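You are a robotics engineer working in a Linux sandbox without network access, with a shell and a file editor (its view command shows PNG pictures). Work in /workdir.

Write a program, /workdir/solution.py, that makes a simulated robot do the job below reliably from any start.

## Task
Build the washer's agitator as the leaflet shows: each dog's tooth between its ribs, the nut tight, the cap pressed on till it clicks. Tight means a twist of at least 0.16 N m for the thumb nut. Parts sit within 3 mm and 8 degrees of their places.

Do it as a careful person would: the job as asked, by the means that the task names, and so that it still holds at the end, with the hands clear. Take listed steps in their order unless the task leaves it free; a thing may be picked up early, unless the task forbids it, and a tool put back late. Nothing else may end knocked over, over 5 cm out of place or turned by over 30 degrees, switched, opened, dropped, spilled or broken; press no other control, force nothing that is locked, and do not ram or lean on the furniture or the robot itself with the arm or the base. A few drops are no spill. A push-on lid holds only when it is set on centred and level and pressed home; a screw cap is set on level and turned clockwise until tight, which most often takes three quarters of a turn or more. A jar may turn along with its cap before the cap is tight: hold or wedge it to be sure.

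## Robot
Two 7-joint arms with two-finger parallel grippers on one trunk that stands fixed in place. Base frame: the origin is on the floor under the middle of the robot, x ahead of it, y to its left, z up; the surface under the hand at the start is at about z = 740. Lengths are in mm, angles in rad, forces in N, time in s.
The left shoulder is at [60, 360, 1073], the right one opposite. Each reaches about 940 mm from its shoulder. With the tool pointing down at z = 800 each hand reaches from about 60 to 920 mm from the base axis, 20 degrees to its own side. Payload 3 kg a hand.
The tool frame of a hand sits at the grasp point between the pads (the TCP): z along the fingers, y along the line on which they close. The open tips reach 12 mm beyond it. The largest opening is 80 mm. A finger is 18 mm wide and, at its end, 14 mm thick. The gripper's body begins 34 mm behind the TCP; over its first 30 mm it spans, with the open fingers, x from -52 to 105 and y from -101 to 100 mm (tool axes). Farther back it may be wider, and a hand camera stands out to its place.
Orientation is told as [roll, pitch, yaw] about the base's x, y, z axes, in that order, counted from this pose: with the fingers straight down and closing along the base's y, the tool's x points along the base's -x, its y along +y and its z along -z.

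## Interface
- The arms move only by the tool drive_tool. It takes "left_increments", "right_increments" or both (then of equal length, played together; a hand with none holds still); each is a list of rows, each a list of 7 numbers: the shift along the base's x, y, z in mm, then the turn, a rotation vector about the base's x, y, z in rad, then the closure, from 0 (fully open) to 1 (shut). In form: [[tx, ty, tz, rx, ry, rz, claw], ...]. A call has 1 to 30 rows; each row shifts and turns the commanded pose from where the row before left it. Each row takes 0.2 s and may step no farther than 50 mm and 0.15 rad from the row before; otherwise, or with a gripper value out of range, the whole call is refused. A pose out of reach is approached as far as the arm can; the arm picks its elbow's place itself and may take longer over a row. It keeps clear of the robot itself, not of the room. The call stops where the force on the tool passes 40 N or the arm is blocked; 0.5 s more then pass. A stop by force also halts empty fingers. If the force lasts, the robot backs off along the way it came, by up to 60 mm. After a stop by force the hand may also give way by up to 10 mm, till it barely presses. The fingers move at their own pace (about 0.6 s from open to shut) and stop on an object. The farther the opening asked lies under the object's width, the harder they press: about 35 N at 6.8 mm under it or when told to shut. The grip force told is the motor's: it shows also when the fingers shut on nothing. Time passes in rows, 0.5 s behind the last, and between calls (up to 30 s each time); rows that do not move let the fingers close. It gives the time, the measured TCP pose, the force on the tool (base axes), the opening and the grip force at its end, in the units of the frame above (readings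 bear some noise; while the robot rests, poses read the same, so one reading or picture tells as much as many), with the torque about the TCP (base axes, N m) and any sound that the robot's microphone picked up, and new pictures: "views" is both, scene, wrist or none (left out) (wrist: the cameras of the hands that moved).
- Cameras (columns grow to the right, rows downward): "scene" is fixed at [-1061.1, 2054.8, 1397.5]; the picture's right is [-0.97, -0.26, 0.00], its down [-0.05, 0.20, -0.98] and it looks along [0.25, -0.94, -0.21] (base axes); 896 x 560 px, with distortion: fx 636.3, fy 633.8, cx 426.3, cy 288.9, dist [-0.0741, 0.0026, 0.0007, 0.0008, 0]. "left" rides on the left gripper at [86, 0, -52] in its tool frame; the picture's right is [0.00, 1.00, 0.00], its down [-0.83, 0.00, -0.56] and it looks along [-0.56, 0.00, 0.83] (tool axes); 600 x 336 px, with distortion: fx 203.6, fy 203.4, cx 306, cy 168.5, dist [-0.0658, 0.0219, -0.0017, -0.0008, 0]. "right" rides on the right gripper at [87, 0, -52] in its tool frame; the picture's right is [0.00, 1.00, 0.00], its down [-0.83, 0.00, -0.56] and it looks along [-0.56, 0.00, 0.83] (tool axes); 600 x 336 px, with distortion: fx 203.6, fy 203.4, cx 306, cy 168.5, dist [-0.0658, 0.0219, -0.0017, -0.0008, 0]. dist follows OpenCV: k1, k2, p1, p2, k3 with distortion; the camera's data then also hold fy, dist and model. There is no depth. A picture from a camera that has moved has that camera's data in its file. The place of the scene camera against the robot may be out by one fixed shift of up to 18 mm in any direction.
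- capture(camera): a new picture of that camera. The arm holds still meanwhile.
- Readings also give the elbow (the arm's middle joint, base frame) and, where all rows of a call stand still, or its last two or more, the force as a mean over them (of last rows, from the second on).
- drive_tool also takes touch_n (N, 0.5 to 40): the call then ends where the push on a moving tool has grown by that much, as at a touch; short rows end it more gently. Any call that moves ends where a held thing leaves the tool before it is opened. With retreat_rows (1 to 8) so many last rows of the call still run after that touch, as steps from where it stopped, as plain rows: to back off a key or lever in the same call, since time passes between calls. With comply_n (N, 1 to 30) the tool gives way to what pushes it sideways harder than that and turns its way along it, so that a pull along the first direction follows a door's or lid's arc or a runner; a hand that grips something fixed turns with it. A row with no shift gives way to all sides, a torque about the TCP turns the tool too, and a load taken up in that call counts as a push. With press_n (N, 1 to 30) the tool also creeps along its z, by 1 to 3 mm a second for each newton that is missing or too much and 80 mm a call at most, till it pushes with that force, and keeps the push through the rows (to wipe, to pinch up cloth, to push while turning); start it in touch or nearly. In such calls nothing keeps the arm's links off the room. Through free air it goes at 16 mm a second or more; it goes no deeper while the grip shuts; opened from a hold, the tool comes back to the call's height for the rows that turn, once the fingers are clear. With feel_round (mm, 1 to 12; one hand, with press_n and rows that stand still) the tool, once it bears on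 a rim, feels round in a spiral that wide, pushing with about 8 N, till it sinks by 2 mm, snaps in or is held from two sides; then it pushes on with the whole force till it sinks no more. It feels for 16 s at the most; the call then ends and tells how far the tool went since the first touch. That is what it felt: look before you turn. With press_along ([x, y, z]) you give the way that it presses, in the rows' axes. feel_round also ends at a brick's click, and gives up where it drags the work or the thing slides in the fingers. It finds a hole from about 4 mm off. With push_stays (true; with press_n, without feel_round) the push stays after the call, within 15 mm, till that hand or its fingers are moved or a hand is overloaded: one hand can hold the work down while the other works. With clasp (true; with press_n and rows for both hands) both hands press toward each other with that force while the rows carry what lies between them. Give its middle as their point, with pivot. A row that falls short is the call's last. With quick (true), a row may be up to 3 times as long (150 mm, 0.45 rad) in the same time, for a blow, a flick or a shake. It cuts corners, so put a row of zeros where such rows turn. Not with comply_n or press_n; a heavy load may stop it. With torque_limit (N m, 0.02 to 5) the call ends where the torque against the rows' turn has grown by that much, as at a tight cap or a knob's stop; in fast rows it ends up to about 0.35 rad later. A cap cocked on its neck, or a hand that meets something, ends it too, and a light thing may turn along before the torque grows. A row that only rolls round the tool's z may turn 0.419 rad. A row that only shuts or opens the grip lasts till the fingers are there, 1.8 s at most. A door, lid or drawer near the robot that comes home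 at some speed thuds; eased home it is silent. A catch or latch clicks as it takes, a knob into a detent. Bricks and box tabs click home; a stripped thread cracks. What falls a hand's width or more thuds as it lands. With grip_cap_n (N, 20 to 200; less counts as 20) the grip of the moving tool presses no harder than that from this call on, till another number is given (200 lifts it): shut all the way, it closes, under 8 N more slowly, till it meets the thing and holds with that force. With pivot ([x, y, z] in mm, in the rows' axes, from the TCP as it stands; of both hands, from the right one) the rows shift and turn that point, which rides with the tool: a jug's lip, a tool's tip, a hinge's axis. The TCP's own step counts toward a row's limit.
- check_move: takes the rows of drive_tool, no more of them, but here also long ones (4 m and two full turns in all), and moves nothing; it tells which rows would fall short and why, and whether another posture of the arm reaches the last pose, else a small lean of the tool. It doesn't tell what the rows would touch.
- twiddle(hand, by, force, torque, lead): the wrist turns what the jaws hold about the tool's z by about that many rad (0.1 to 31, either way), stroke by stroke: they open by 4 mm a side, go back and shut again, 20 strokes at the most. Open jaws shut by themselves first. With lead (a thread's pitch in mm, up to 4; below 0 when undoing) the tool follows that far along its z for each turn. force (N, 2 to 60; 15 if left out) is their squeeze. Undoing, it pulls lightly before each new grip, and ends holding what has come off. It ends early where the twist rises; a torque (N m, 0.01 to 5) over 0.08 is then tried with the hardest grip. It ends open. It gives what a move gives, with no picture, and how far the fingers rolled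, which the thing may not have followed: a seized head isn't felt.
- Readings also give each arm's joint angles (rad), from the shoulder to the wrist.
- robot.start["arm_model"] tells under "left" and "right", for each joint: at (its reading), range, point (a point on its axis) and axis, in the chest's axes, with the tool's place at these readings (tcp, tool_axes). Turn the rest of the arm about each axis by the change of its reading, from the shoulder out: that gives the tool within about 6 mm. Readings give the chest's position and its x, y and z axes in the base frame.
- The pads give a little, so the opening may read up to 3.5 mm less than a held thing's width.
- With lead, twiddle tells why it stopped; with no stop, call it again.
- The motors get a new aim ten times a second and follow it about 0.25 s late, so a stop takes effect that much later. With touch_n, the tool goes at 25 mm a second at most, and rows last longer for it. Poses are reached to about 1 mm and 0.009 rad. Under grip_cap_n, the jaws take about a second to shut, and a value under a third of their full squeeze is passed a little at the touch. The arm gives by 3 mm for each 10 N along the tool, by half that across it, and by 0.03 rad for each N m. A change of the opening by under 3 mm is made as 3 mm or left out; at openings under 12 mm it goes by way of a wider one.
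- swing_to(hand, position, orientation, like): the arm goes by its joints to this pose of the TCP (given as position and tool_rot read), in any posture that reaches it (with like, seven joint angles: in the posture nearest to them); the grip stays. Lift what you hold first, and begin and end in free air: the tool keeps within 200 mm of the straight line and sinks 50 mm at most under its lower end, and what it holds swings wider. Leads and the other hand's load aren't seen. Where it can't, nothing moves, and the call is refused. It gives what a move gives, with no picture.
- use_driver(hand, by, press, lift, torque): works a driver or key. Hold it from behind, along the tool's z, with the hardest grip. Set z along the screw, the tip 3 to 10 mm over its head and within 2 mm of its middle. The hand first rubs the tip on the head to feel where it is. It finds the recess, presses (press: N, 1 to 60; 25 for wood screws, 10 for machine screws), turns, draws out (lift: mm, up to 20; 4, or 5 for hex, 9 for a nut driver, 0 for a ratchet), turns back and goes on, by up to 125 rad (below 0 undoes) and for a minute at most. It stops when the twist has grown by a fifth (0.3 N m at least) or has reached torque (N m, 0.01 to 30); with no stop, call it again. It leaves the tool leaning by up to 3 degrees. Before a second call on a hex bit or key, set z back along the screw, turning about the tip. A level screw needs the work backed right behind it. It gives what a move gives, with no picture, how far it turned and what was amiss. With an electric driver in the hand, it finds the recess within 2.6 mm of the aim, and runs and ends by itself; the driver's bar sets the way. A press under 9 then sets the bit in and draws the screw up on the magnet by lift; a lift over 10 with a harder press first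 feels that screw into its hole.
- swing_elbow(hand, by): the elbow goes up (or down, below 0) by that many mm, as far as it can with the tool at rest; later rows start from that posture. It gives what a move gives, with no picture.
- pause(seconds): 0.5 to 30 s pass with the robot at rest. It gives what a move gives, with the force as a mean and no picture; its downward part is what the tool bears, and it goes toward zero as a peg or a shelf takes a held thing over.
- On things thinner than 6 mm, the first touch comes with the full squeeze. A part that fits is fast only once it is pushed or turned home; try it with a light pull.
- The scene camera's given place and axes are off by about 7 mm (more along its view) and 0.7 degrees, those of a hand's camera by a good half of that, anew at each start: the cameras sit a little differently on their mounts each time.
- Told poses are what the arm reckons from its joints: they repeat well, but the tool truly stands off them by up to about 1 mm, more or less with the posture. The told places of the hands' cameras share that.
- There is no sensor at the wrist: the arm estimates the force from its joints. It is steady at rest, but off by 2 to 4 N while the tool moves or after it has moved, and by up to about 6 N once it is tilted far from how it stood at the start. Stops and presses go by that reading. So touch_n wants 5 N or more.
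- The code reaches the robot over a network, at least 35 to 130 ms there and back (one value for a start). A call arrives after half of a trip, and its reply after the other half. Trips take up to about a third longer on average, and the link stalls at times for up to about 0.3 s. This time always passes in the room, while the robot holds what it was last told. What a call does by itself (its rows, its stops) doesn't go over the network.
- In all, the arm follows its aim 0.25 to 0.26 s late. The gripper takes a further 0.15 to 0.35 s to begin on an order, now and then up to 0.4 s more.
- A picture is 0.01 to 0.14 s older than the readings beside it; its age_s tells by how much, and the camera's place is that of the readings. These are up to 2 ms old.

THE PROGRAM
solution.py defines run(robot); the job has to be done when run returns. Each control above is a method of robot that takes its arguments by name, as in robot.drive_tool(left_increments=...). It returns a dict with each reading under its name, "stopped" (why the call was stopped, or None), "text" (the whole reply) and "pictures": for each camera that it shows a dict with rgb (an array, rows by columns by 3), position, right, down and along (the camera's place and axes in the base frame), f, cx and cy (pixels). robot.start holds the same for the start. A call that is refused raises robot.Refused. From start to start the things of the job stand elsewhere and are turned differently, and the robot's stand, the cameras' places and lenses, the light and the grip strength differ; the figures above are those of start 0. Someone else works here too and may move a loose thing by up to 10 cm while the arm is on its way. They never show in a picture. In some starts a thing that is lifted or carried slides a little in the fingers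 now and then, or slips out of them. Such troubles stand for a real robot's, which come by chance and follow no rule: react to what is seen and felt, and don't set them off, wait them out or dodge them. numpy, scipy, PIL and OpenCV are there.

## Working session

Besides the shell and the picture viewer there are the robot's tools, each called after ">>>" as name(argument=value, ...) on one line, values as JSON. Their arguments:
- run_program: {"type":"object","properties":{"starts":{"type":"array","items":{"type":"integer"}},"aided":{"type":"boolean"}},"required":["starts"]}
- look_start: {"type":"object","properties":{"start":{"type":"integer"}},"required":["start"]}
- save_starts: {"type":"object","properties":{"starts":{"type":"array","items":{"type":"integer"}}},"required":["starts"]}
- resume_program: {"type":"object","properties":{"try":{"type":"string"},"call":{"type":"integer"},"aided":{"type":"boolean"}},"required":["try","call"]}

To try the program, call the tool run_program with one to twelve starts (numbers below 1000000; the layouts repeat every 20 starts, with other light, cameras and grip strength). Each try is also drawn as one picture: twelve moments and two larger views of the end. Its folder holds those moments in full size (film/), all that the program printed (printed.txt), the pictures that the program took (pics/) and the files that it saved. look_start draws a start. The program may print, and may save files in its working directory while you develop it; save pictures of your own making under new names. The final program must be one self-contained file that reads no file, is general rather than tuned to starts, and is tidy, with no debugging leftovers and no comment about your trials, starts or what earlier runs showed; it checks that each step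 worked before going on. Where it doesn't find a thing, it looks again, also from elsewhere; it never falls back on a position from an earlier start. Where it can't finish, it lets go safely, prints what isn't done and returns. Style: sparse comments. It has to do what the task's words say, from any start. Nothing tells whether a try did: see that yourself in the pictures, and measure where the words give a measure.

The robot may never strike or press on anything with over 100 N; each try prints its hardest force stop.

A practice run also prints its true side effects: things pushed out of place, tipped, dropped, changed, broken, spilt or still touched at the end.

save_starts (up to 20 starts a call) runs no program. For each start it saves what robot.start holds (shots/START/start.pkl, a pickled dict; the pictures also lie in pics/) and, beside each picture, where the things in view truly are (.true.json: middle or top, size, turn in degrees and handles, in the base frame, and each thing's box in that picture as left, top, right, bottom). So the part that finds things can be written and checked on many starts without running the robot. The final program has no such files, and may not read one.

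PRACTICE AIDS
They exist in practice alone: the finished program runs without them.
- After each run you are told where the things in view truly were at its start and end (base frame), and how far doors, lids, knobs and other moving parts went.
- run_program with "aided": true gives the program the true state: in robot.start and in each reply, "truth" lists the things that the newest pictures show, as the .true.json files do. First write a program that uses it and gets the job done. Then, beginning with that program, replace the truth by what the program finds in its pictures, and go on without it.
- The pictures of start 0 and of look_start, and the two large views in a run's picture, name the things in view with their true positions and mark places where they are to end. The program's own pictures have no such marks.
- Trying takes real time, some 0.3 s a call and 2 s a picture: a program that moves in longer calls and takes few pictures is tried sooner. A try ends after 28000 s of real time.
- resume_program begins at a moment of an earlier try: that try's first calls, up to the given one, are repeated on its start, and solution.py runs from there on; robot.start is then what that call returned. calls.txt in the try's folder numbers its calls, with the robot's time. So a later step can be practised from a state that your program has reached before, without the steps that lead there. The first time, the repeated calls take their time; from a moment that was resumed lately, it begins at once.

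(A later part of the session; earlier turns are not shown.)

```bash
cd /workdir/dev; cat p_hand.py; cat d_wrap.py d_drop.py
```

```text
# ---------------------------------------------------------------- moving

@functools.lru_cache
def hand_points(gap, spacing=(20, 15, 45)):
    """Points on the hand where it may meet something, in the tool's frame."""
    body = [box((-20, -101, -75), (20, 101, -34)), box((-52, -16, -82), (-27, 16, -46)), box((73, -13, -85), (108, 13, -52))]
    points = [(30, 0, -91), (45, 0, -85), (60, 0, -78), *rod(42, -140, -100)[::2]]
    for corners in finger_boxes(gap) + body:
        low, high = corners.min(0), corners.max(0)
        points += itertools.product(*(np.linspace(low[k], high[k], int((high[k] - low[k]) / step) + 2) for k, step in enumerate(spacing)))
    return np.array(points)


def vantage(at, distance, azimuth, tilt):
    """The station from which the hand's camera has a point in the middle of its picture."""
    R = pose_of(np.array([0, 0, 0, azimuth, tilt]))[1]
    return np.r_[at - R @ ([86.5, 0, -52] + distance * np.array([-0.56, 0, 0.83])), azimuth, tilt]


def carrying(grip, p, R):
    """The station that brings a part, gripped at this pose in the tool's frame, as near as can be to a pose."""
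    tool = R @ grip.R.T
    azimuth = math.atan2(-tool[0, 1], tool[1, 1])
    station = np.array([0, 0, 0, azimuth, np.clip(math.atan2(-tool[:, 2] @ heading(azimuth), -tool[2, 2]), *TILTS)])
    station[:3] = p - pose_of(station)[1] @ grip.p
    return station


def setting(grip, gap):
    """How a gripped part is best set down: the hand's tilt, its height over the floor, and how much is left amiss."""
    ups = np.c_[np.sin(LEANS), 0 * LEANS, -np.cos(LEANS)]
    foot, lowest = (grip.corners @ ups.T).min(0), (hand_points(gap) @ ups.T).min(0) - 2
    upright = (ups @ grip.R[:, 2]).clip(-1, 1)
    amiss = np.arccos(abs(upright) if grip.kind.reversible else upright) + (foot - lowest).clip(0) / 15 + 0.02 * abs(LEANS)
    best = amiss.argmin()
    return LEANS[best], -min(foot[best], lowest[best]), amiss[best]


class Hand:
    """One arm with its gripper and camera. Its grip is the part that it holds, in the tool's frame."""

    def __init__(self, robot, side):
        self.robot, self.side = robot, side
        self.chain = Chain(robot.start["arm_model"][side], np.array(robot.start["chest position"]))
        self.perches = np.array([(450, y, TABLE + 410) for y in ((400, 200) if side == "left" else (-330, -170))])
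        self.camera = Camera()
        self.grip = None
        self.width = 0.0
        self.closure = 0.0
        self.clicks = 0
        self.aim = np.zeros(5)
        self.read(robot.start)
        self.aim = self.station

    def read(self, reply):
        self.text, self.stopped, self.pictures = reply["text"], reply["stopped"], reply.get("pictures")
        self.p = np.array(reply[self.side + "_position"], float)
        self.R = Rotation.from_euler("xyz", reply[self.side + "_tool_rot"]).as_matrix() @ DOWNWARD
        _, tilt, azimuth = reply[self.side + "_tool_rot"]
        self.station = np.r_[self.p, self.aim[3] + wrap(azimuth - self.aim[3]), tilt]
        self.gap = reply[self.side + "_finger_gap"]
        self.joints = np.array(reply[self.side + "_joint angles"])
        self.clicks += bool(re.search("heard:.*(snap|click)", self.text))
        if self.grip and ("left the tool" in self.text or self.gap < 0.6 * self.width):
            part, self.grip = self.held(), None
            raise Upset("the %s has slipped out of the fingers" % part.kind.name, part.p)

    def rows(self, stations, reach, angle=0.14):
        poses = [pose_of(s) for s in [self.aim] + between(np.array([self.aim, *stations]), reach, angle)]
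        return [[*(p1 - p0), *turn_of(R1 @ R0.T)] for (p0, R0), (p1, R1) in zip(poses, poses[1:])] or [STILL]

    def increments(self, rows):
        return {self.side + "_increments": [[*map(float, row), self.closure] for row in rows]}

    def drive(self, rows, **options):
        """Plays the rows; tells whether they ran to their end."""
        for k in range(0, len(rows), 30):
            self.read(self.robot.drive_tool(**self.increments(rows[k:k + 30]), **options))
            if self.stopped or "out of reach" in self.text:
                return False
        return True

    def move(self, *stations, step=45):
        """Goes through free air by way of the stations."""
        rows = self.rows(stations, step) + [STILL]
        self.aim = np.array(stations[-1])
        if not self.drive(rows):
            self.aim = self.station
            raise Upset("the %s hand did not get through: %s" % (self.side, self.stopped or "out of reach"))

    def jaws(self, gap):
        """Opens or shuts the fingers and waits for them."""
        self.grip, self.closure = None, 1 - min(gap, 80) / 80
        self.drive([STILL])

    def settle(self, station, step=45):
        """Goes to a station and takes out the error that the arm is left with."""
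        station = np.r_[station[:3], self.aim[3] + wrap(station[3] - self.aim[3]), station[4]]
        self.move(station, step=step)
        for _ in range(3):
            p, R = pose_of(station)
            shift, twist = p - self.p, turn_of(R @ self.R.T)
            if np.linalg.norm(shift[:2]) < 0.4 and np.linalg.norm(twist) < 0.01:
                break
            self.drive([np.r_[shift.clip(-5, 5), twist.clip(-0.05, 0.05)] * 0.8, STILL])

    def lower(self, z, force, step=4):
        """Goes straight down to a height or to a touch."""
        goal = raised(self.aim, z - self.aim[2])
        rows = self.rows([goal], step)
        self.aim = goal
        if not self.drive(rows, touch_n=force):
            self.aim = raised(goal, self.p[2] - z) if "row's line" in self.text else self.station

    def press(self, force, **options):
        self.drive([STILL] * 8, press_n=force, press_along=[0, 0, -1], **options)
        self.aim = self.station

    @property
    def safe_height(self):
        """The height from which on the fingers and what they hold pass over the assembly."""
        return HOVER + max(22, self.p[2] - self.held().corners[:, 2].min() if self.grip else 0)

    def rise(self):
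        if self.aim[2] < self.safe_height - 5:
            self.move(no_lower(self.aim, self.safe_height), step=25)

    def twiddle(self, angle, lead, torque):
        """Screws on what the fingers hold, and leaves them open; tells whether the twist rose to the torque."""
        self.grip = None
        self.read(self.robot.twiddle(hand=self.side, by=angle, lead=lead, torque=torque))
        self.aim, self.closure = self.station, 1 - min(self.gap, 80) / 80
        return "rose to the torque" in (self.stopped or "")

    def look(self):
        self.drive([STILL], views="wrist")
        return Shot(self.pictures[self.side], self.camera, (self.p, self.R), self.gap)

    def held(self):
        return self.grip.copy().put(self.p + self.R @ self.grip.p, self.R @ self.grip.R)

    def hold(self, part):
        self.grip, self.width = part.relative(self.p, self.R), self.gap

    def way(self, routes, room, costs):
        """The best way up, across and down into one of the routes: its merit, the route's number and all stations."""
        ways, owner = [], []
        for (k, route), whole in itertools.product(enumerate(routes), (-1, 0, 1)):
            swivel = wrap(route[0, 3] - self.aim[3]) + whole * 2 * math.pi
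            route = route + [0, 0, 0, self.aim[3] + swivel - route[0, 3], 0]
            top = max(self.aim[2], route[0, 2])
            for least in {top, min(top, self.safe_height), TABLE + 340} if abs(swivel) < 5.5 else ():
                ways.append([no_lower(self.aim, least), no_lower(route[0], least), *route])
                owner.append(k)
        ways, points = np.array(ways), hand_points(80 * (1 - self.closure))
        if self.grip:
            points = np.vstack([points, self.grip.corners[::5]])
        ease = self.chain.follow(np.tile(self.joints, (len(ways), 1)), np.insert(ways, 0, self.aim, axis=1), room)
        ease = np.minimum(ease, room.clearance(ways[:, :3], points) / 40)
        merit = np.minimum(ease, 0.3) - costs[owner] - 0.01 * abs(ways[:, 2, 3] - self.aim[3]) - 1e-4 * (ways[:, :2, 2].mean(1) - self.aim[2])
        for k in [k for k in np.argsort(-merit) if ease[k] > 0.03][:5]:
            if "fall short" not in self.robot.check_move(**self.increments(self.rows(ways[k], 200, 0.7)[:30]))["text"]:
                return merit[k], owner[k], ways[k]
        return -np.inf, None, None

    def begin(self, routes, room, costs=0.0):
        """Picks the route that the arm follows best, in another posture if need be, and goes to its first station."""
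        routes = np.array(routes)
        costs = np.zeros(len(routes)) + costs - np.min(costs)
        merit, number, way = self.way(routes, room, costs)
        gain = 0.25 if self.grip else 0.15
        if merit < 0.3 - gain:
            perched = np.array([[np.r_[perch, route[0, 3:]], no_lower(route[0], self.safe_height), *route]
                                for route in routes for perch in self.perches])
            postures, owner = self.chain.postures(perched[:, 0])
            ease = np.minimum(self.chain.ease(postures, room), self.chain.follow(postures, perched[owner], room))
            promise = np.minimum(ease, 0.3) + 0.05 * ease - costs[owner // len(self.perches)]
            for k in [k for k in np.argsort(-promise) if ease[k] > 0.03][:3]:
                if promise[k] > merit + gain:
                    self.swing(perched[owner[k], 0], postures[k], room)
                    merit, number, way = self.way(routes, room, costs)
        if way is None:
            raise NoWay("the %s arm finds no way" % self.side)
        self.move(*way[:3])
        return number

    def rest(self, room, place):
        """Goes to a place high above everything, or part of the way, turned as suits the arm."""
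        if np.linalg.norm(self.p - place) > 10:
            options = np.array(list(itertools.product((0, 0.5, 1), np.arange(-4, 5) * 0.5, (self.aim[4], 0.0))))
            stations = [[[*(place + short * (self.p - place) * [1, 1, 0]), self.aim[3] + a, tilt]] for short, a, tilt in options]
            way = self.way(np.array(stations), room, 0.5 * options[:, 0])[2]
            self.move(*([no_lower(self.aim, place[2])] if way is None else way))

    def park(self, room):
        self.rest(room, np.array([450, self.chain.side * 430, TABLE + 560]))

    def swing(self, station, posture, room):
        self.rest(room, station[:3])
        try:
            self.read(self.robot.swing_to(hand=self.side, position=station[:3].tolist(), like=posture.tolist(),
                                          orientation=[0.0, float(station[4]), float(wrap(station[3]))]))
        except self.robot.Refused:
            return
        self.aim = self.station if self.stopped else station
        if self.stopped:
            raise Upset("the %s hand did not get through: %s" % (self.side, self.stopped))


# ---- development wrapper
import pickle, time, traceback
np.set_printoptions(precision=1, suppress=True, linewidth=200)
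NOTES = open('notes.txt', 'w')
QUIET = False
LOG, NOW = [], {'truth': [], 't': 0, 'calls': 0}
_read, _look, _swing, _run = Hand.read, Hand.look, Hand.swing, run
KN = {k.name.split()[-1]: k for k in KINDS}
PERIOD = dict(base=QUARTER, cam=QUARTER, tray=math.pi, dog=2 * math.pi, leaflet=2 * math.pi)
def tthing(t):
    k = t['name'].split()[-1]; yaw = rad(t['yaw']); p = np.array(t['centre'][:2] + [t['foot_top_z'][0]], float)
    if k == 'dog': yaw += QUARTER; p -= 6 * heading(yaw)
    if k == 'tray': yaw += QUARTER
    if k == 'leaflet': yaw += QUARTER; p -= 95 * heading(yaw)
    return Thing(KN[k], p, spin(yaw))
def error(t):
    k = t.kind.name.split()[-1]
    c = [tthing(a) for a in NOW['truth'] if a['name'].split()[-1] == k]
    if not c: return ''
    b = min(c, key=lambda b: np.linalg.norm(b.p - t.p))
    raw = [a for a in NOW['truth'] if a['name'].split()[-1] == k][c.index(b)]
    return 'TILT%d ' % raw['tilt'] + 'mid' + str(t.world(t.shape.middle) - raw['centre']) if raw['tilt'] else 'err' + str(np.r_[t.p - b.p, np.degrees(wrap(t.yaw - b.yaw, PERIOD[k])) if k in PERIOD else 0])
def read(self, reply):
    NOW['t'] = reply['time_s']
    if reply.get('truth'): NOW['truth'] = reply['truth']
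    extra = [l for l in reply['text'].split('\n') if not l.startswith(('left_', 'right_', 'chest', 'time_s', 'head pan', 'left joints', 'right joints', 'fingers rolled', 'strokes', 'stops so far')) and "row's line" not in l and 'twist at the wrist' not in l and l]
    if extra and len(reply['text']) < 3000 and reply is not self.robot.start: note('TEXT', [l[:200] for l in extra][:3])
    _read(self, reply)
def look(self):
    shot = _look(self)
    LOG.append(dict(self.pictures[self.side], side=self.side, tcp=self.p, R=self.R, gap=self.gap, truth=NOW['truth'], q=self.joints, t=NOW['t'],
                    mount=self.camera.mount.copy(), wood=self.camera.wood, grip=self.grip and (self.grip.kind.name, self.grip.p, self.grip.R),
                    room=[[(p.kind.name, p.p, p.R) for p in t.parts] for t in NOW['b'].room.things]))
    return shot
def swing(self, *a):
    _swing(self, *a); note('swing', self.side, 'held' if self.grip else '')
_init = Builder.__init__
def init(self, robot):
    NOW['b'] = self; _init(self, robot)
Hand.read, Hand.look, Hand.swing, Builder.__init__ = read, look, swing, init
def show(a):
    if isinstance(a, Hand): return '%s%s az%.0f g%.1f' % (a.side[0], a.p, math.degrees(a.station[3]), a.gap)
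    if isinstance(a, Thing): return '%s %s' % (a.kind.name.split()[-1], error(a))
    if isinstance(a, Builder): return ' '.join('%s%s' % (t.kind.name.split()[-1][:4], t.p[:2].round()) for t in a.room.things)
    if isinstance(a, float): return '%.2f' % a
    return str(a)
def note(*a):
    print('%.0f #%d' % (NOW['t'], len(LOG) - 1), *map(show, a), file=NOTES, flush=True)
    if a[0] in ('UPSET', 'LOST') and not (QUIET and 'slipped' in str(a[1])): print('#%d' % (len(LOG) - 1), str(a[1])[4:60], end='; ')
def run(robot):
    t = time.process_time()
    try: _run(robot)
    except Exception: print(traceback.format_exc()[-400:])
    print('cpu %.0f' % (time.process_time() - t))
    pickle.dump(LOG, open('log.pkl', 'wb'))

QUIET = True
RNG = None
_drive, _pick = Hand.drive, Builder.pick
def pick(self, hand, step, part, R):
    global RNG
    RNG = RNG or np.random.default_rng(int(abs(hand.robot.start['left_position'][0]) * 10) + SEED)
    _pick(self, hand, step, part, R)
    key = (step.kind.name, len(self.seats(step)))
    if key not in NOW:
        NOW[key] = 1
        if RNG.random() < CHANCE.get(step.kind.name.split()[-1], 0): NOW['fuse'] = int(RNG.integers(*FUSE))
def drive(self, rows, **options):
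    if self.grip and NOW.get('fuse') is not None and rows[0] is not STILL and 'press_n' not in options:
        if NOW['fuse'] >= len(rows): NOW['fuse'] -= len(rows)
        else:
            k, NOW['fuse'] = NOW['fuse'], None; key = self.side + '_increments'
            if k > 26: _drive(self, rows[:k - 26], **options); rows = rows[k - 26:]; k = 26
            a = self.increments(rows[:k])[key]; self.closure = 1 - min(self.width + 5, 80) / 80
            b = self.increments((list(rows[k:]) + [STILL] * 4)[:4])[key]; self.closure = 1.0
            r = self.robot.drive_tool(**{key: a + b}); note('DROP', self.grip.kind.name, r[self.side + '_position'])
            self.aim = self.station
            try:
                r = self.robot.drive_tool(**self.increments([STILL])); r['stopped'] = 'dropped'; r['text'] += 'left the tool'; self.read(r)
            finally: self.aim = self.station
    return _drive(self, rows, **options)
Hand.drive, Builder.pick = drive, pick
SEED, FUSE = 0, (1, 32)
CHANCE = dict(ring=1, cam=1, dog=0.6, auger=1, bearing=1, nut=1, cap=1)
```

```bash
cd /workdir/dev; cat -n p_job.py
```

```text
     1	
     2	
     3	# ---------------------------------------------------------------- the job
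     4	
     5	@dataclass(eq=False)
     6	class Step:
     7	    """How a kind of part is held, and where it belongs on its host.
     8	
     9	    The tool takes it at the hold, leaning by the tilt, with the part turned by facing. The assembly is
    10	    sighted from so far aside. The hand stops short of the seat where the rest is left to other means.
    11	    """
    12	    kind: Kind
    13	    seats: list
    14	    symmetry: int
    15	    hold: tuple
    16	    width: float
    17	    opening: float
    18	    tilt: float = 0.0
    19	    aside: float = 0.0
    20	    short: float = 0.0
    21	    facing: float = 0.0
    22	    host: Kind = BASE
    23	
    24	    @property
    25	    def grip(self):
    26	        return Thing(self.kind, np.zeros(3), spin(self.facing)).relative(*pose_of(np.array([*self.hold, 0, self.tilt])))
    27	
    28	    def turns(self, R):
    29	        return R @ spin(np.arange(self.symmetry) * 2 * math.pi / self.symmetry)
    30	
    31	    def twist(self, part, other):
    32	        """By how much a part is turned against another pose of it, in as far as that can be seen."""
    33	        return wrap(part.yaw - other.yaw, 2 * math.pi / self.symmetry) if self.symmetry < ROUND else 0.0
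    34	
    35	    def leeway(self, shift, tip, yaw):
    36	        return np.r_[np.resize(shift, 3), np.resize(tip, 2), yaw * (self.symmetry < ROUND)]
    37	
    38	
    39	def across(width, *heights, count=12):
    40	    """Clasps across a round part. A clasp is a point between the pads, the line that they close on, and their gap."""
    41	    return [(UP * height, heading(k * 2 * math.pi / count), width) for height in heights for k in range(count)]
    42	
    43	
    44	def on_shaft(height):
    45	    return [(UP * height, np.eye(3))]
    46	
    47	
    48	ROUND = 12
    49	PINS = [(30 * heading(a) + 6 * UP, spin(a + QUARTER)) for a in (np.arange(4) + 0.5) * QUARTER]
    50	STEPS = [Step(RING, on_shaft(79), ROUND, (2.5, 0, 16), 46.5, 66, tilt=rad(44), short=14),
    51	         Step(CAM, on_shaft(88), 4, (2.5, 0, 22.6), 28.8, 48, tilt=rad(44), aside=70),
    52	         Step(DOG, PINS, 1, (-2, 6, 22.4), 24.2, 42, tilt=rad(20), aside=25, facing=QUARTER, host=CAM),
    53	         Step(AUGER, on_shaft(75), ROUND, (0, 0, 100), 54.3, 72, aside=70),
    54	         Step(BEARING, on_shaft(180), ROUND, (0, 0, 13.5), 30.8, 48),
    55	         Step(NUT, on_shaft(188), ROUND, (0, 0, 14.5), 30.1, 46, short=8.4),
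    56	         Step(CAP, on_shaft(172), ROUND, (0, 0, 32), 56.4, 76, short=1.4)]
    57	CLASPS = {RING: across(46.5, 4.8), CAM: across(28.8, 13, count=4), AUGER: across(54.3, 97.7), BEARING: across(30.8, 4.3),
    58	          NUT: across(30.1, 7.8), CAP: across(56.4, 12, 28),
    59	          DOG: [(np.array([x, 0, 9]), side * line, width) for x, line, width in zip((6, 0, 6), np.eye(3), (24.2, 12.5, 17.5)) for side in (-1, 1)]}
    60	LOOSE = (BASE, AUGER, CAM, CAP, RING, NUT, BEARING, DOG)
    61	SIGHT_BIAS = 1.5
    62	NUT_PITCH = 1.25
    63	NUT_TORQUE = 0.25
    64	FINE = (5, 3, 2, 1.5, 1.5)
    65	CLOSELY = (10, 7, 25)
    66	ROUND_ABOUT = ((0, 10), (-90, 10), (90, 10), (180, 10))
    67	
    68	
    69	def part_of(assembly, kind):
    70	    return next(part for part in assembly.parts if part.kind is kind)
    71	
    72	
    73	def seated(step, assembly, seat):
    74	    """The step's part as it would sit on a seat of the assembly."""
    75	    host = part_of(assembly, step.host)
    76	    return Thing(step.kind, host.world(seat[0]), host.R @ seat[1])
    77	
    78	
    79	class Builder:
    80	    def __init__(self, robot):
    81	        self.hands = [Hand(robot, "left"), Hand(robot, "right")]
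    82	        self.room = Room()
    83	        self.clue = None
    84	
    85	    @property
    86	    def base(self):
    87	        return self.room.all(BASE)[0]
    88	
    89	    @property
    90	    def holder(self):
    91	        return next((hand for hand in self.hands if hand.grip), None)
    92	
    93	    def call(self, side):
    94	        """The hand on that side (left: positive), with the other one out of its way."""
    95	        hand, other = self.hands if side > 0 else self.hands[::-1]
    96	        other.park(self.room)
    97	        return hand
    98	
    99	    # ------------------------------------------------------------ looking
   100	
   101	    def views(self, hand, at, distance, directions):
   102	        """Shots of a point from those of the directions (azimuth and tilt, in degrees) that the arm can take."""
   103	        offsets = np.array([0, -0.35, 0.35, -0.7, 0.7])
   104	        for azimuth, tilt in directions:
   105	            try:
   106	                hand.begin([[vantage(at, distance, rad(azimuth) + a, rad(tilt))] for a in offsets], self.room, 0.1 * abs(offsets))
   107	            except NoWay:
   108	                note('no view', at, azimuth, tilt)
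   109	                continue
   110	            yield hand.look()
   111	
   112	    def survey(self, side):
   113	        """Finds the base, learns from it how the hand's camera is mounted, then finds the rest."""
   114	        hand = self.call(side)
   115	        for x, y in ((520, 120), (450, 0), (580, -60)):
   116	            for wide in self.views(hand, np.array([x, side * y, TABLE]), 470, [(0, 34)]):
   117	                if BASE not in [thing.kind for thing in self.room.update(wide, (TRAY, BASE))]:
   118	                    continue
   119	                shots = list(self.views(hand, self.base.p + UP * 115, 260, ((0, 34), (0, 0), (-90, 0), (-90, 34), (90, 34), (90, 0))))
   120	                if len(shots) >= 4 and calibrate(shots, self.base, self.room.all(TRAY)):
   121	                    hand.camera.doubt = 0.7
   122	                    self.base.p[2] = TABLE
   123	                    self.room.place_leaflet([wide, *shots])
   124	                    self.room.update(wide, LOOSE)
   125	                    return
   126	                hand.camera.mount[:] = 0
   127	        raise Upset("the base is not found")
   128	
   129	    def renew(self, hand, shot, kinds):
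   130	        """Brings what is known of these kinds up to date, and gives the things that the shot shows."""
   131	        if not hand.grip:
   132	            return self.room.update(shot, kinds)
   133	        return Room(self.room.things + [hand.held()]).update(shot, [kind for kind in kinds if kind is not hand.grip.kind])
   134	
   135	    def examine(self, kind, spot):
   136	        """Looks at a spot from all round, and gives the part there, if any."""
   137	        shots = list(self.views(self.call(spot[1]), spot, 170 + kind.shape.reach, ROUND_ABOUT))
   138	        for spot in self.room.hints(shots, kind, spot, 20 + kind.shape.reach)[:len(shots) > 1]:
   139	            part = self.room.locate(shots, kind, spot)
   140	            note('examine', spot, part, part and part.R[2])
   141	            if part and kind.reversible and part.R[2, 2] < 0:
   142	                part.put(part.world(2 * UP * kind.shape.middle), part.R * [1, -1, -1])
   143	            if part and part.R[2, 2] > math.cos(rad(5)) and abs(part.p[2] - self.room.floor(part.p)) < 3:
   144	                self.room.things.append(self.room.upright(part))
   145	            return part
   146	
   147	    def find(self, kind):
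   148	        """A loose part of the kind. One that is missing comes first: it is looked for all over, and may lie in any pose."""
   149	        if not self.room.missing(kind):
   150	            return self.room.all(kind)[0]
   151	        clue = np.array([500, 250 if kind in (RING, CAM, DOG) else -250]) if self.clue is None else self.clue[:2]
   152	        places = sorted(itertools.product((430, 630), (-430, -220, 0, 220, 440)), key=lambda place: np.linalg.norm(place - clue))
   153	        for x, y in [clue, *places]:
   154	            at = np.array([x, y, TABLE])
   155	            shots = list(self.views(self.call(y), at, 340, ((0, 20), (-90, 20), (90, 20))))
   156	            for shot in shots:
   157	                self.room.update(shot, [other for other in (TRAY, *LOOSE) if other is not kind])
   158	            note('hunt', at, self)
   159	            for spot in self.room.hints(shots, kind, at, 250):
   160	                part = self.examine(kind, spot)
   161	                if part:
   162	                    return part
   163	        raise GiveUp("the %s is not found" % kind.name)
   164	
   165	    def sight(self, shots, step, part):
   166	        """The assembly with the step's host just where these shots show it."""
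   167	        assembly = self.base.copy()
   168	        fit(shots, [part_of(assembly, step.host)], [3, 3, 3, 0.002, 0.002, 0.04], FINE, [assembly, part])
   169	        return assembly
   170	
   171	    def sight_held(self, hand, step, shot):
   172	        """The part in the hand, which may have slid or tipped in the fingers."""
   173	        level, tipped, axes = hand.held(), hand.held(), spin(hand.station[3])
   174	        fit([shot], [level], step.leeway(3, 0.005, 0.05), FINE, self.room.things, axes)
   175	        fit([shot], [tipped], step.leeway(6, (0.005, 0.15), 0.05), (10, 8, *FINE), self.room.things, axes)
   176	        gain = shot.match(tipped) - shot.match(level)
   177	        part = tipped if gain > 0.1 or gain > 0.01 and abs(turn_of(tipped.R @ level.R.T) @ axes[:, 1]) > rad(3) else level
   178	        note('inhand', hand, level, shot.match(level), hand.held().local(level.p), 'tipped', tipped, gain, math.degrees(turn_of(tipped.R @ level.R.T) @ axes[:, 1]), part is tipped)
   179	        if not shot.shows(part):
   180	            raise Upset("the %s does not sit right in the fingers" % step.kind.name)
   181	        hand.hold(part)
   182	
   183	    # ------------------------------------------------------------ picking up
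   184	
   185	    def seats(self, step):
   186	        """The free seats for the step's part, as poses in its host's frame, turned every way that fits."""
   187	        host = part_of(self.base, step.host)
   188	        taken = [host.local(rider.p) for rider in host.riders if rider.kind is step.kind]
   189	        return [(p, turned) for p, R in step.seats if all(np.linalg.norm(p - other) > 10 for other in taken) for turned in step.turns(R)]
   190	
   191	    def descent(self, step, grip, part):
   192	        """The stations from which the assembly is sighted, above the seated part's place and at it."""
   193	        goal = carrying(grip, part.p, part.R)
   194	        above = raised(goal, HOVER - part.p[2])
   195	        return np.array([above + np.r_[step.aside * heading(goal[3]), 0, 0], above, goal])
   196	
   197	    def descents(self, step, grip):
   198	        """For each free seat, the descent to it and how cramped that is for the hand."""
   199	        descents = np.array([self.descent(step, grip, seated(step, self.base, seat)) for seat in self.seats(step)])
   200	        return descents, np.maximum(25 - self.room.without(self.base).clearance(descents, hand_points(step.opening)), 0) / 25
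   201	
   202	    def approach(self, hand, step, part):
   203	        """Goes above a part, turned so that the arm can also take it to a seat; gives the part's axes as it is to be held."""
   204	        turns = step.turns(part.R)
   205	        grasps = np.array([carrying(step.grip, part.p, R) for R in turns])
   206	        picks = np.stack([raised(grasps, 130), grasps, raised(grasps, HOVER - part.p[2])], 1)
   207	        clear = self.room.without(part).clearance(picks[:, :2], hand_points(step.opening, CLOSELY))
   208	        costs, usable = np.maximum(12 - clear, 0) / 40, np.flatnonzero(clear > 1)
   209	        if not len(usable):
   210	            raise NoWay("there is no room for the fingers at the %s" % step.kind.name)
   211	        routes, owner, totals = [], [], []
   212	        for k, (descent, cramp), whole in itertools.product(usable, zip(*self.descents(step, step.grip)), (-1, 0, 1)):
   213	            swivel = wrap(descent[0, 3] - grasps[k, 3]) + whole * 2 * math.pi
   214	            if abs(swivel) < max(1.3, 5.5 / step.symmetry ** 0.6):
   215	                routes.append(np.vstack([picks[k], descent + [0, 0, 0, grasps[k, 3] + swivel - descent[0, 3], 0]]))
   216	                owner.append(k)
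   217	                totals.append(costs[k] + cramp)
   218	        try:
   219	            return turns[owner[hand.begin(routes, self.room, totals)]]
   220	        except NoWay:
   221	            note('pick only')
   222	            return turns[usable[hand.begin(picks[usable], self.room, costs[usable])]]
   223	
   224	    def pick(self, hand, step, part, R):
   225	        hand.closure = 1 - step.opening / 80
   226	        for above, kinds in ((35, LOOSE), (22, [step.kind])):
   227	            was = part.copy()
   228	            if part not in self.room.update(hand.look(), kinds):
   229	                self.room = self.room.without(part)
   230	                raise Upset("the %s is not where it was" % step.kind.name, was.p)
   231	            if np.linalg.norm(part.p - was.p) > 12 or abs(step.twist(part, was)) > 0.3:
   232	                raise Upset("the %s has been moved" % step.kind.name)
   233	            R = R @ spin(step.twist(part, was))
   234	            grasp = carrying(step.grip, part.put(part.p, R).p, R)
   235	            hand.settle(raised(grasp, above))
   236	        note('pregrasp', hand, part)
   237	        self.grasp(hand, part, grasp, step.width)
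   238	        hand.grip.p[1] = step.grip.p[1]
   239	
   240	    def grasp(self, hand, part, station, width):
   241	        """Goes down on a part from just above it and shuts the fingers."""
   242	        self.room = self.room.without(part)
   243	        for _ in range(2):
   244	            if hand.p[2] > station[2] + 2:
   245	                hand.lower(station[2], 8, 5)
   246	        if hand.p[2] > station[2] + 2:
   247	            raise Upset("the fingers meet something at the %s" % part.kind.name, part.p)
   248	        hand.jaws(0)
   249	        if abs(hand.gap - width) > 2.5:
   250	            raise Upset("the grip on the %s is not right" % part.kind.name, part.p)
   251	        hand.hold(part)
   252	
   253	    def headroom(self, part, stations, width):
   254	        """How far above each of the stations the hand, coming down on a part, gets near something."""
   255	        opened, shut = hand_points(width + 12, CLOSELY), hand_points(width, CLOSELY)
   256	        swept, least = np.vstack([opened, shut[shut[:, 2] > -14]]), np.zeros(len(stations))
   257	        for height in (*np.arange(0, 15, 1.5), 20, 27, 35, 50):
   258	            points = placed(swept, raised(stations, height))
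   259	            clear = np.minimum(self.room.distance(points), points[..., 2] - self.room.floor(points)).min(1)
   260	            least[np.minimum(clear, Room([part]).distance(points[:, :len(opened)]).min(1) - 1.5) < 0.7] = height + 1.5
   261	        return least
   262	
   263	    def grasps(self, part):
   264	        """Stations at which the fingers can take a part however it lies, each with its gap and cost, the best first."""
   265	        R = part.R @ spin(math.atan2(part.R[2, 1], part.R[2, 0]) * (len(part.kind.yaws) == 1))
   266	        options = []
   267	        for point, line, width in CLASPS[part.kind]:
   268	            line = R @ line
   269	            if abs(line[2]) > (0.6 if part.kind is DOG else 0.2):
   270	                continue
   271	            azimuth = math.atan2(-line[0], line[1])
   272	            stations = np.array([[*part.world(point) + shift * heading(azimuth), azimuth, tilt]
   273	                                 for tilt in LEANS[LEANS > rad(-30)][1::2] for shift in (0, -3, 3, -6, 6)])
   274	            for station, height in zip(stations, self.headroom(part, stations, width)):
   275	                station = raised(station, height)
   276	                grip = part.relative(*pose_of(station))
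   277	                x, _, depth = grip.world(point)
   278	                if abs(x) < 8 and depth < 10.5:
   279	                    amiss = setting(grip, width + 12)[2]
   280	                    options.append([*station, width, 0.2 * amiss + 0.6 * max(amiss - 0.25, 0) + abs(line[2]) / 2 + 0.02 * math.hypot(x, depth)])
   281	        options = np.reshape(sorted(options, key=lambda option: option[6]), (-1, 7))
   282	        return options[np.sort(np.unique(options[:, 3:5], axis=0, return_index=True)[1])][:60]
   283	
   284	    def rescue(self, hand, part):
   285	        """Takes a part that has toppled or lies awkwardly, and sets it down on a free spot."""
   286	        self.room, self.clue = self.room.without(part), part.p
   287	        options = self.grasps(part)
   288	        note('grasps', len(options))
   289	        if not len(options):
   290	            raise Upset("there is no room for the fingers at the %s" % part.kind.name)
   291	        routes = np.stack([raised(options[:, :5], 130), options[:, :5]], 1)
   292	        *station, width, cost = options[hand.begin(routes, Room(self.room.things + [part]), options[:, 6])]
   293	        note('rescue', np.array(station[:3]), np.degrees(station[3:]), width, cost, options[0, 6])
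   294	        hand.closure = 1 - (width + 12) / 80
   295	        hand.settle(raised(np.array(station), 30), 25)
   296	        hand.lower(station[2] + 2, 8, 5)
   297	        hand.lower(station[2] - 2, 6, 1)
   298	        note('down', hand, hand.p[2] - station[2])
   299	        self.grasp(hand, part, station, width)
   300	        hand.rise()
   301	        self.put_down(hand)
   302	
   303	    def put_down(self, hand):
   304	        """Sets the held part on a free spot, as nearly upright as the hand can."""
   305	        part, opening = hand.grip, hand.gap + 12
   306	        tilt, height, amiss = setting(part, opening)
   307	        spots = np.array([(x, hand.chain.side * y, TABLE + 8) for x in range(420, 641, 20) for y in range(0, 441, 20)])
   308	        merit = np.minimum(self.room.distance(spots) - part.shape.reach, 70) - 0.06 * np.linalg.norm((spots - [500, hand.chain.side * 220, 0])[:, :2], axis=1)
   309	        routes, costs = [], []
   310	        for _ in range(3):
   311	            spot = spots[merit.argmax()]
   312	            for azimuth in np.arange(12) * math.pi / 6:
   313	                goal = np.array([*spot[:2], self.room.floor(spot) + height, azimuth, tilt])
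   314	                goal[:2] -= (pose_of(goal)[1] @ part.world(part.shape.middle))[:2]
   315	                routes.append([raised(goal, 110), goal])
   316	                costs.append(-merit.max() / 200)
   317	            merit[np.linalg.norm(spots - spot, axis=1) < 70] = -np.inf
   318	        routes, points = np.array(routes), np.vstack([hand_points(opening), part.corners[::3]])
   319	        chosen = routes[hand.begin(routes, self.room, costs + (20 - self.room.clearance(routes, points)).clip(0) / 15)]
   320	        self.renew(hand, hand.look(), LOOSE)
   321	        if self.room.clearance(chosen[None], points)[0] < 3:
   322	            raise Upset("there is no room to set the %s down" % part.kind.name)
   323	        hand.move(raised(hand.aim, -98), step=20)
   324	        hand.lower(chosen[1, 2] - 2, 6, 2)
   325	        self.clue = hand.held().p
   326	        note('put_down', hand, math.degrees(tilt), amiss, hand.p[2] - chosen[1, 2])
   327	        hand.jaws(opening)
   328	        hand.move(raised(hand.aim, 40), step=10)
   329	        hand.rise()
   330	
   331	    # ------------------------------------------------------------ mounting
   332	
   333	    def aim(self, hand, step, seat, shot):
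   334	        """The descent that seats the held part, by where a shot shows the seat."""
   335	        part = seated(step, self.sight([shot], step, hand.held()), seat)
   336	        part.p[2] = seated(step, self.base, seat).p[2] + SIGHT_BIAS
   337	        descent = self.descent(step, hand.grip, part)
   338	        descent[:, 3] = hand.aim[3] + wrap(descent[:, 3] - hand.aim[3])
   339	        note('aim', hand, part_of(self.sight([shot], step, hand.held()), step.host), (descent[0] - hand.station)[:2], math.degrees(descent[0, 3] - hand.aim[3]))
   340	        return descent
   341	
   342	    def line_up(self, hand, step, seat):
   343	        """Sights the held part against the assembly and goes just above the seat; gives the station that seats it."""
   344	        for _ in range(4):
   345	            shot = hand.look()
   346	            self.sight_held(hand, step, shot)
   347	            if not self.renew(hand, shot, [BASE]):
   348	                raise Upset("the base is not where it was")
   349	            sighting, above, goal = self.aim(hand, step, seat, shot)
   350	            if np.linalg.norm(sighting[:2] - hand.p[:2]) < 8:
   351	                break
   352	            hand.move(sighting)
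   353	        else:
   354	            raise Upset("the %s cannot be lined up" % step.kind.name)
   355	        hand.move(above)
   356	        if step.host is CAM:
   357	            hand.settle(raised(goal, 15), 20)
   358	            goal = self.aim(hand, step, seat, hand.look())[2]
   359	        hand.settle(raised(goal, 14 if step.host is CAM else STUD_TOP + 4 - TABLE - seat[0][2]), 20)
   360	        return goal
   361	
   362	    def insert(self, hand, step, stop):
   363	        """Lowers the held part to a height, and helps it on where it catches."""
   364	        deepest = stop - (0 if step.kind is RING else 5)
   365	        for push in (lambda: hand.lower(deepest, 7, 2 if step.kind is DOG else 4), lambda: hand.lower(deepest, 8, 2),
   366	                     lambda: hand.press(12), lambda: hand.press(12, feel_round=4)):
   367	            push()
   368	            note('push', hand, hand.p[2] - stop)
   369	            if hand.p[2] < stop + 2:
   370	                return
   371	        if hand.p[2] > stop + 4.5:
   372	            raise Upset("the %s does not go on" % step.kind.name)
   373	
   374	    def tighten(self, hand, seat_height):
   375	        for _ in range(5):
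   376	            tight = hand.twiddle(20, NUT_PITCH, NUT_TORQUE)
   377	            note('twiddle', hand, hand.p[2] - seat_height, hand.stopped)
   378	            if tight or hand.p[2] < seat_height - 3:
   379	                break
   380	        if not tight or hand.p[2] > seat_height + 2.5:
   381	            raise GiveUp("the thumb nut does not get tight on its seat")
   382	
   383	    def click_on(self, hand, clicks):
   384	        for push in (lambda: hand.press(20), lambda: hand.press(30), lambda: hand.lower(hand.aim[2] - 15, 36, 1)):
   385	            if hand.clicks == clicks:
   386	                push()
   387	                note('click', hand, hand.clicks - clicks)
   388	        if hand.clicks == clicks:
   389	            raise GiveUp("the cap does not click")
   390	
   391	    def mount(self, hand, step):
   392	        descents, cramp = self.descents(step, hand.grip)
   393	        seat = self.seats(step)[hand.begin(descents, self.room, cramp)]
   394	        goal, clicks = self.line_up(hand, step, seat), hand.clicks
   395	        self.insert(hand, step, goal[2] + step.short)
   396	        if step.kind is NUT:
   397	            self.tighten(hand, goal[2])
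   398	        if step.kind is CAP:
   399	            self.click_on(hand, clicks)
   400	        hand.jaws(step.width + (8 if step.kind is DOG else 12))
   401	        if step.kind in (NUT, CAP):
   402	            self.count_in(step, seat)
   403	        hand.move(raised(hand.aim, 35), step=10)
   404	        near = hand.look()
   405	        hand.rise()
   406	        if step.kind not in (NUT, CAP) and not self.check([near, hand.look()], step, seat):
   407	            raise Upset("the %s does not sit on its seat" % step.kind.name, self.base.p)
   408	
   409	    def count_in(self, step, seat):
   410	        part_of(self.base, step.host).riders.append(seated(step, self.base, seat if step.kind is DOG else (seat[0], np.eye(3))))
   411	
   412	    def check(self, shots, step, seat):
   413	        """Whether the shots show the step's part on a seat; if so, it counts to the assembly from now on."""
   414	        assembly = self.sight(shots, step, seated(step, self.base, seat))
   415	        due = seated(step, assembly, seat)
   416	        part = due.copy()
   417	        fit(shots, [part], step.leeway((0.5, 0.5, 4), 0.03, 0.2), (8, *FINE), [assembly])
   418	        shown = [shot.shows(part, [assembly], 0.5) for shot in shots]
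   419	        clearest = sorted(shot.match(part, [assembly]) for shot in shots)[-2:]
   420	        sits = (abs(part.p[2] - due.p[2]) < 3 and abs(step.twist(part, due)) < rad(8) and part.R[2, 2] > math.cos(rad(5))
   421	                and np.mean(clearest) > 0.5 and (True in shown or False not in shown))
   422	        note('check', part, part_of(assembly, step.host), due.local(part.p), math.degrees(step.twist(part, due)), math.degrees(math.acos(part.R[2, 2])), np.mean(clearest), shown, sits)
   423	        if sits:
   424	            self.count_in(step, seat)
   425	        return sits
   426	
   427	    # ------------------------------------------------------------ the whole
   428	
   429	    def free_hands(self):
   430	        """Draws the hands back, finds the base again, and puts down what is held."""
   431	        for hand in self.hands:
   432	            hand.aim = hand.station if hand.stopped else hand.aim
   433	            if hand.closure == 1 and not hand.grip:
   434	                hand.jaws(hand.gap + 12)
   435	            hand.rise()
   436	        for base in self.room.all(BASE):
   437	            hand = self.holder or self.call(base.p[1])
   438	            for shot in self.views(hand, base.p, 450, ((0, 34), (-90, 20), (90, 20))):
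   439	                if self.renew(hand, shot, [BASE]):
   440	                    break
   441	        if self.holder:
   442	            self.put_down(self.holder)
   443	
   444	    def recover(self, step):
   445	        """Starts afresh after an upset. A part that went missing may have dropped on to its seat."""
   446	        self.free_hands()
   447	        if self.room.missing(step.kind) and step.kind not in (NUT, CAP) and self.clue is not None and np.linalg.norm((self.clue - self.base.p)[:2]) < 120:
   448	            at = seated(step, self.base, step.seats[0]).p * UP + self.base.p * (1 - UP)
   449	            shots = list(self.views(self.call(at[1]), at, 240, ROUND_ABOUT))
   450	            for seat in self.seats(step)[::step.symmetry] if len(shots) > 1 else ():
   451	                self.check(shots, step, seat)
   452	
   453	    def advance(self, step, side):
   454	        """Mounts a part, or makes it ready to be picked up."""
   455	        part = self.find(step.kind)
   456	        hand = self.call(side * part.p[1])
   457	        if part not in self.room.things:
   458	            return self.rescue(hand, part)
   459	        try:
   460	            R = self.approach(hand, step, part)
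   461	        except NoWay as upset:
   462	            note('UPSET (rescue)', upset)
   463	            return self.rescue(hand, part)
   464	        self.pick(hand, step, part, R)
   465	        self.mount(hand, step)
   466	
   467	    def carry_out(self, step):
   468	        trouble, side = None, 1
   469	        for _ in range(10 + 2 * len(step.seats)):
   470	            try:
   471	                if trouble:
   472	                    self.recover(step)
   473	                    trouble = None
   474	                if self.seats(step):
   475	                    self.advance(step, side)
   476	                if not self.seats(step):
   477	                    return
   478	                side = 1
   479	            except Upset as upset:
   480	                note('UPSET', upset)
   481	                trouble, self.clue = upset, self.clue if upset.clue is None else upset.clue
   482	                side = -side if isinstance(upset, NoWay) else 1
   483	        raise GiveUp(trouble or "the %s does not stay upright" % step.kind.name)
   484	
   485	    def build(self):
   486	        todo = list(STEPS)
   487	        try:
   488	            for side in (1, -1):
   489	                self.survey(side)
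   490	            note('surveyed', self)
   491	            while todo:
   492	                self.carry_out(todo[0])
   493	                todo.pop(0)
   494	        except (GiveUp, Upset) as reason:
   495	            print("Stopped, as %s. Not done: %s." % (reason, ", ".join(step.kind.name for step in todo)))
   496	        for _ in range(3):
   497	            try:
   498	                if todo:
   499	                    self.free_hands()
   500	                for hand in self.hands:
   501	                    hand.park(self.room)
   502	                return
   503	            except Upset as upset:
   504	                print("On clearing the hands: %s." % upset)
   505	
   506	
   507	def run(robot):
   508	    Builder(robot).build()
```

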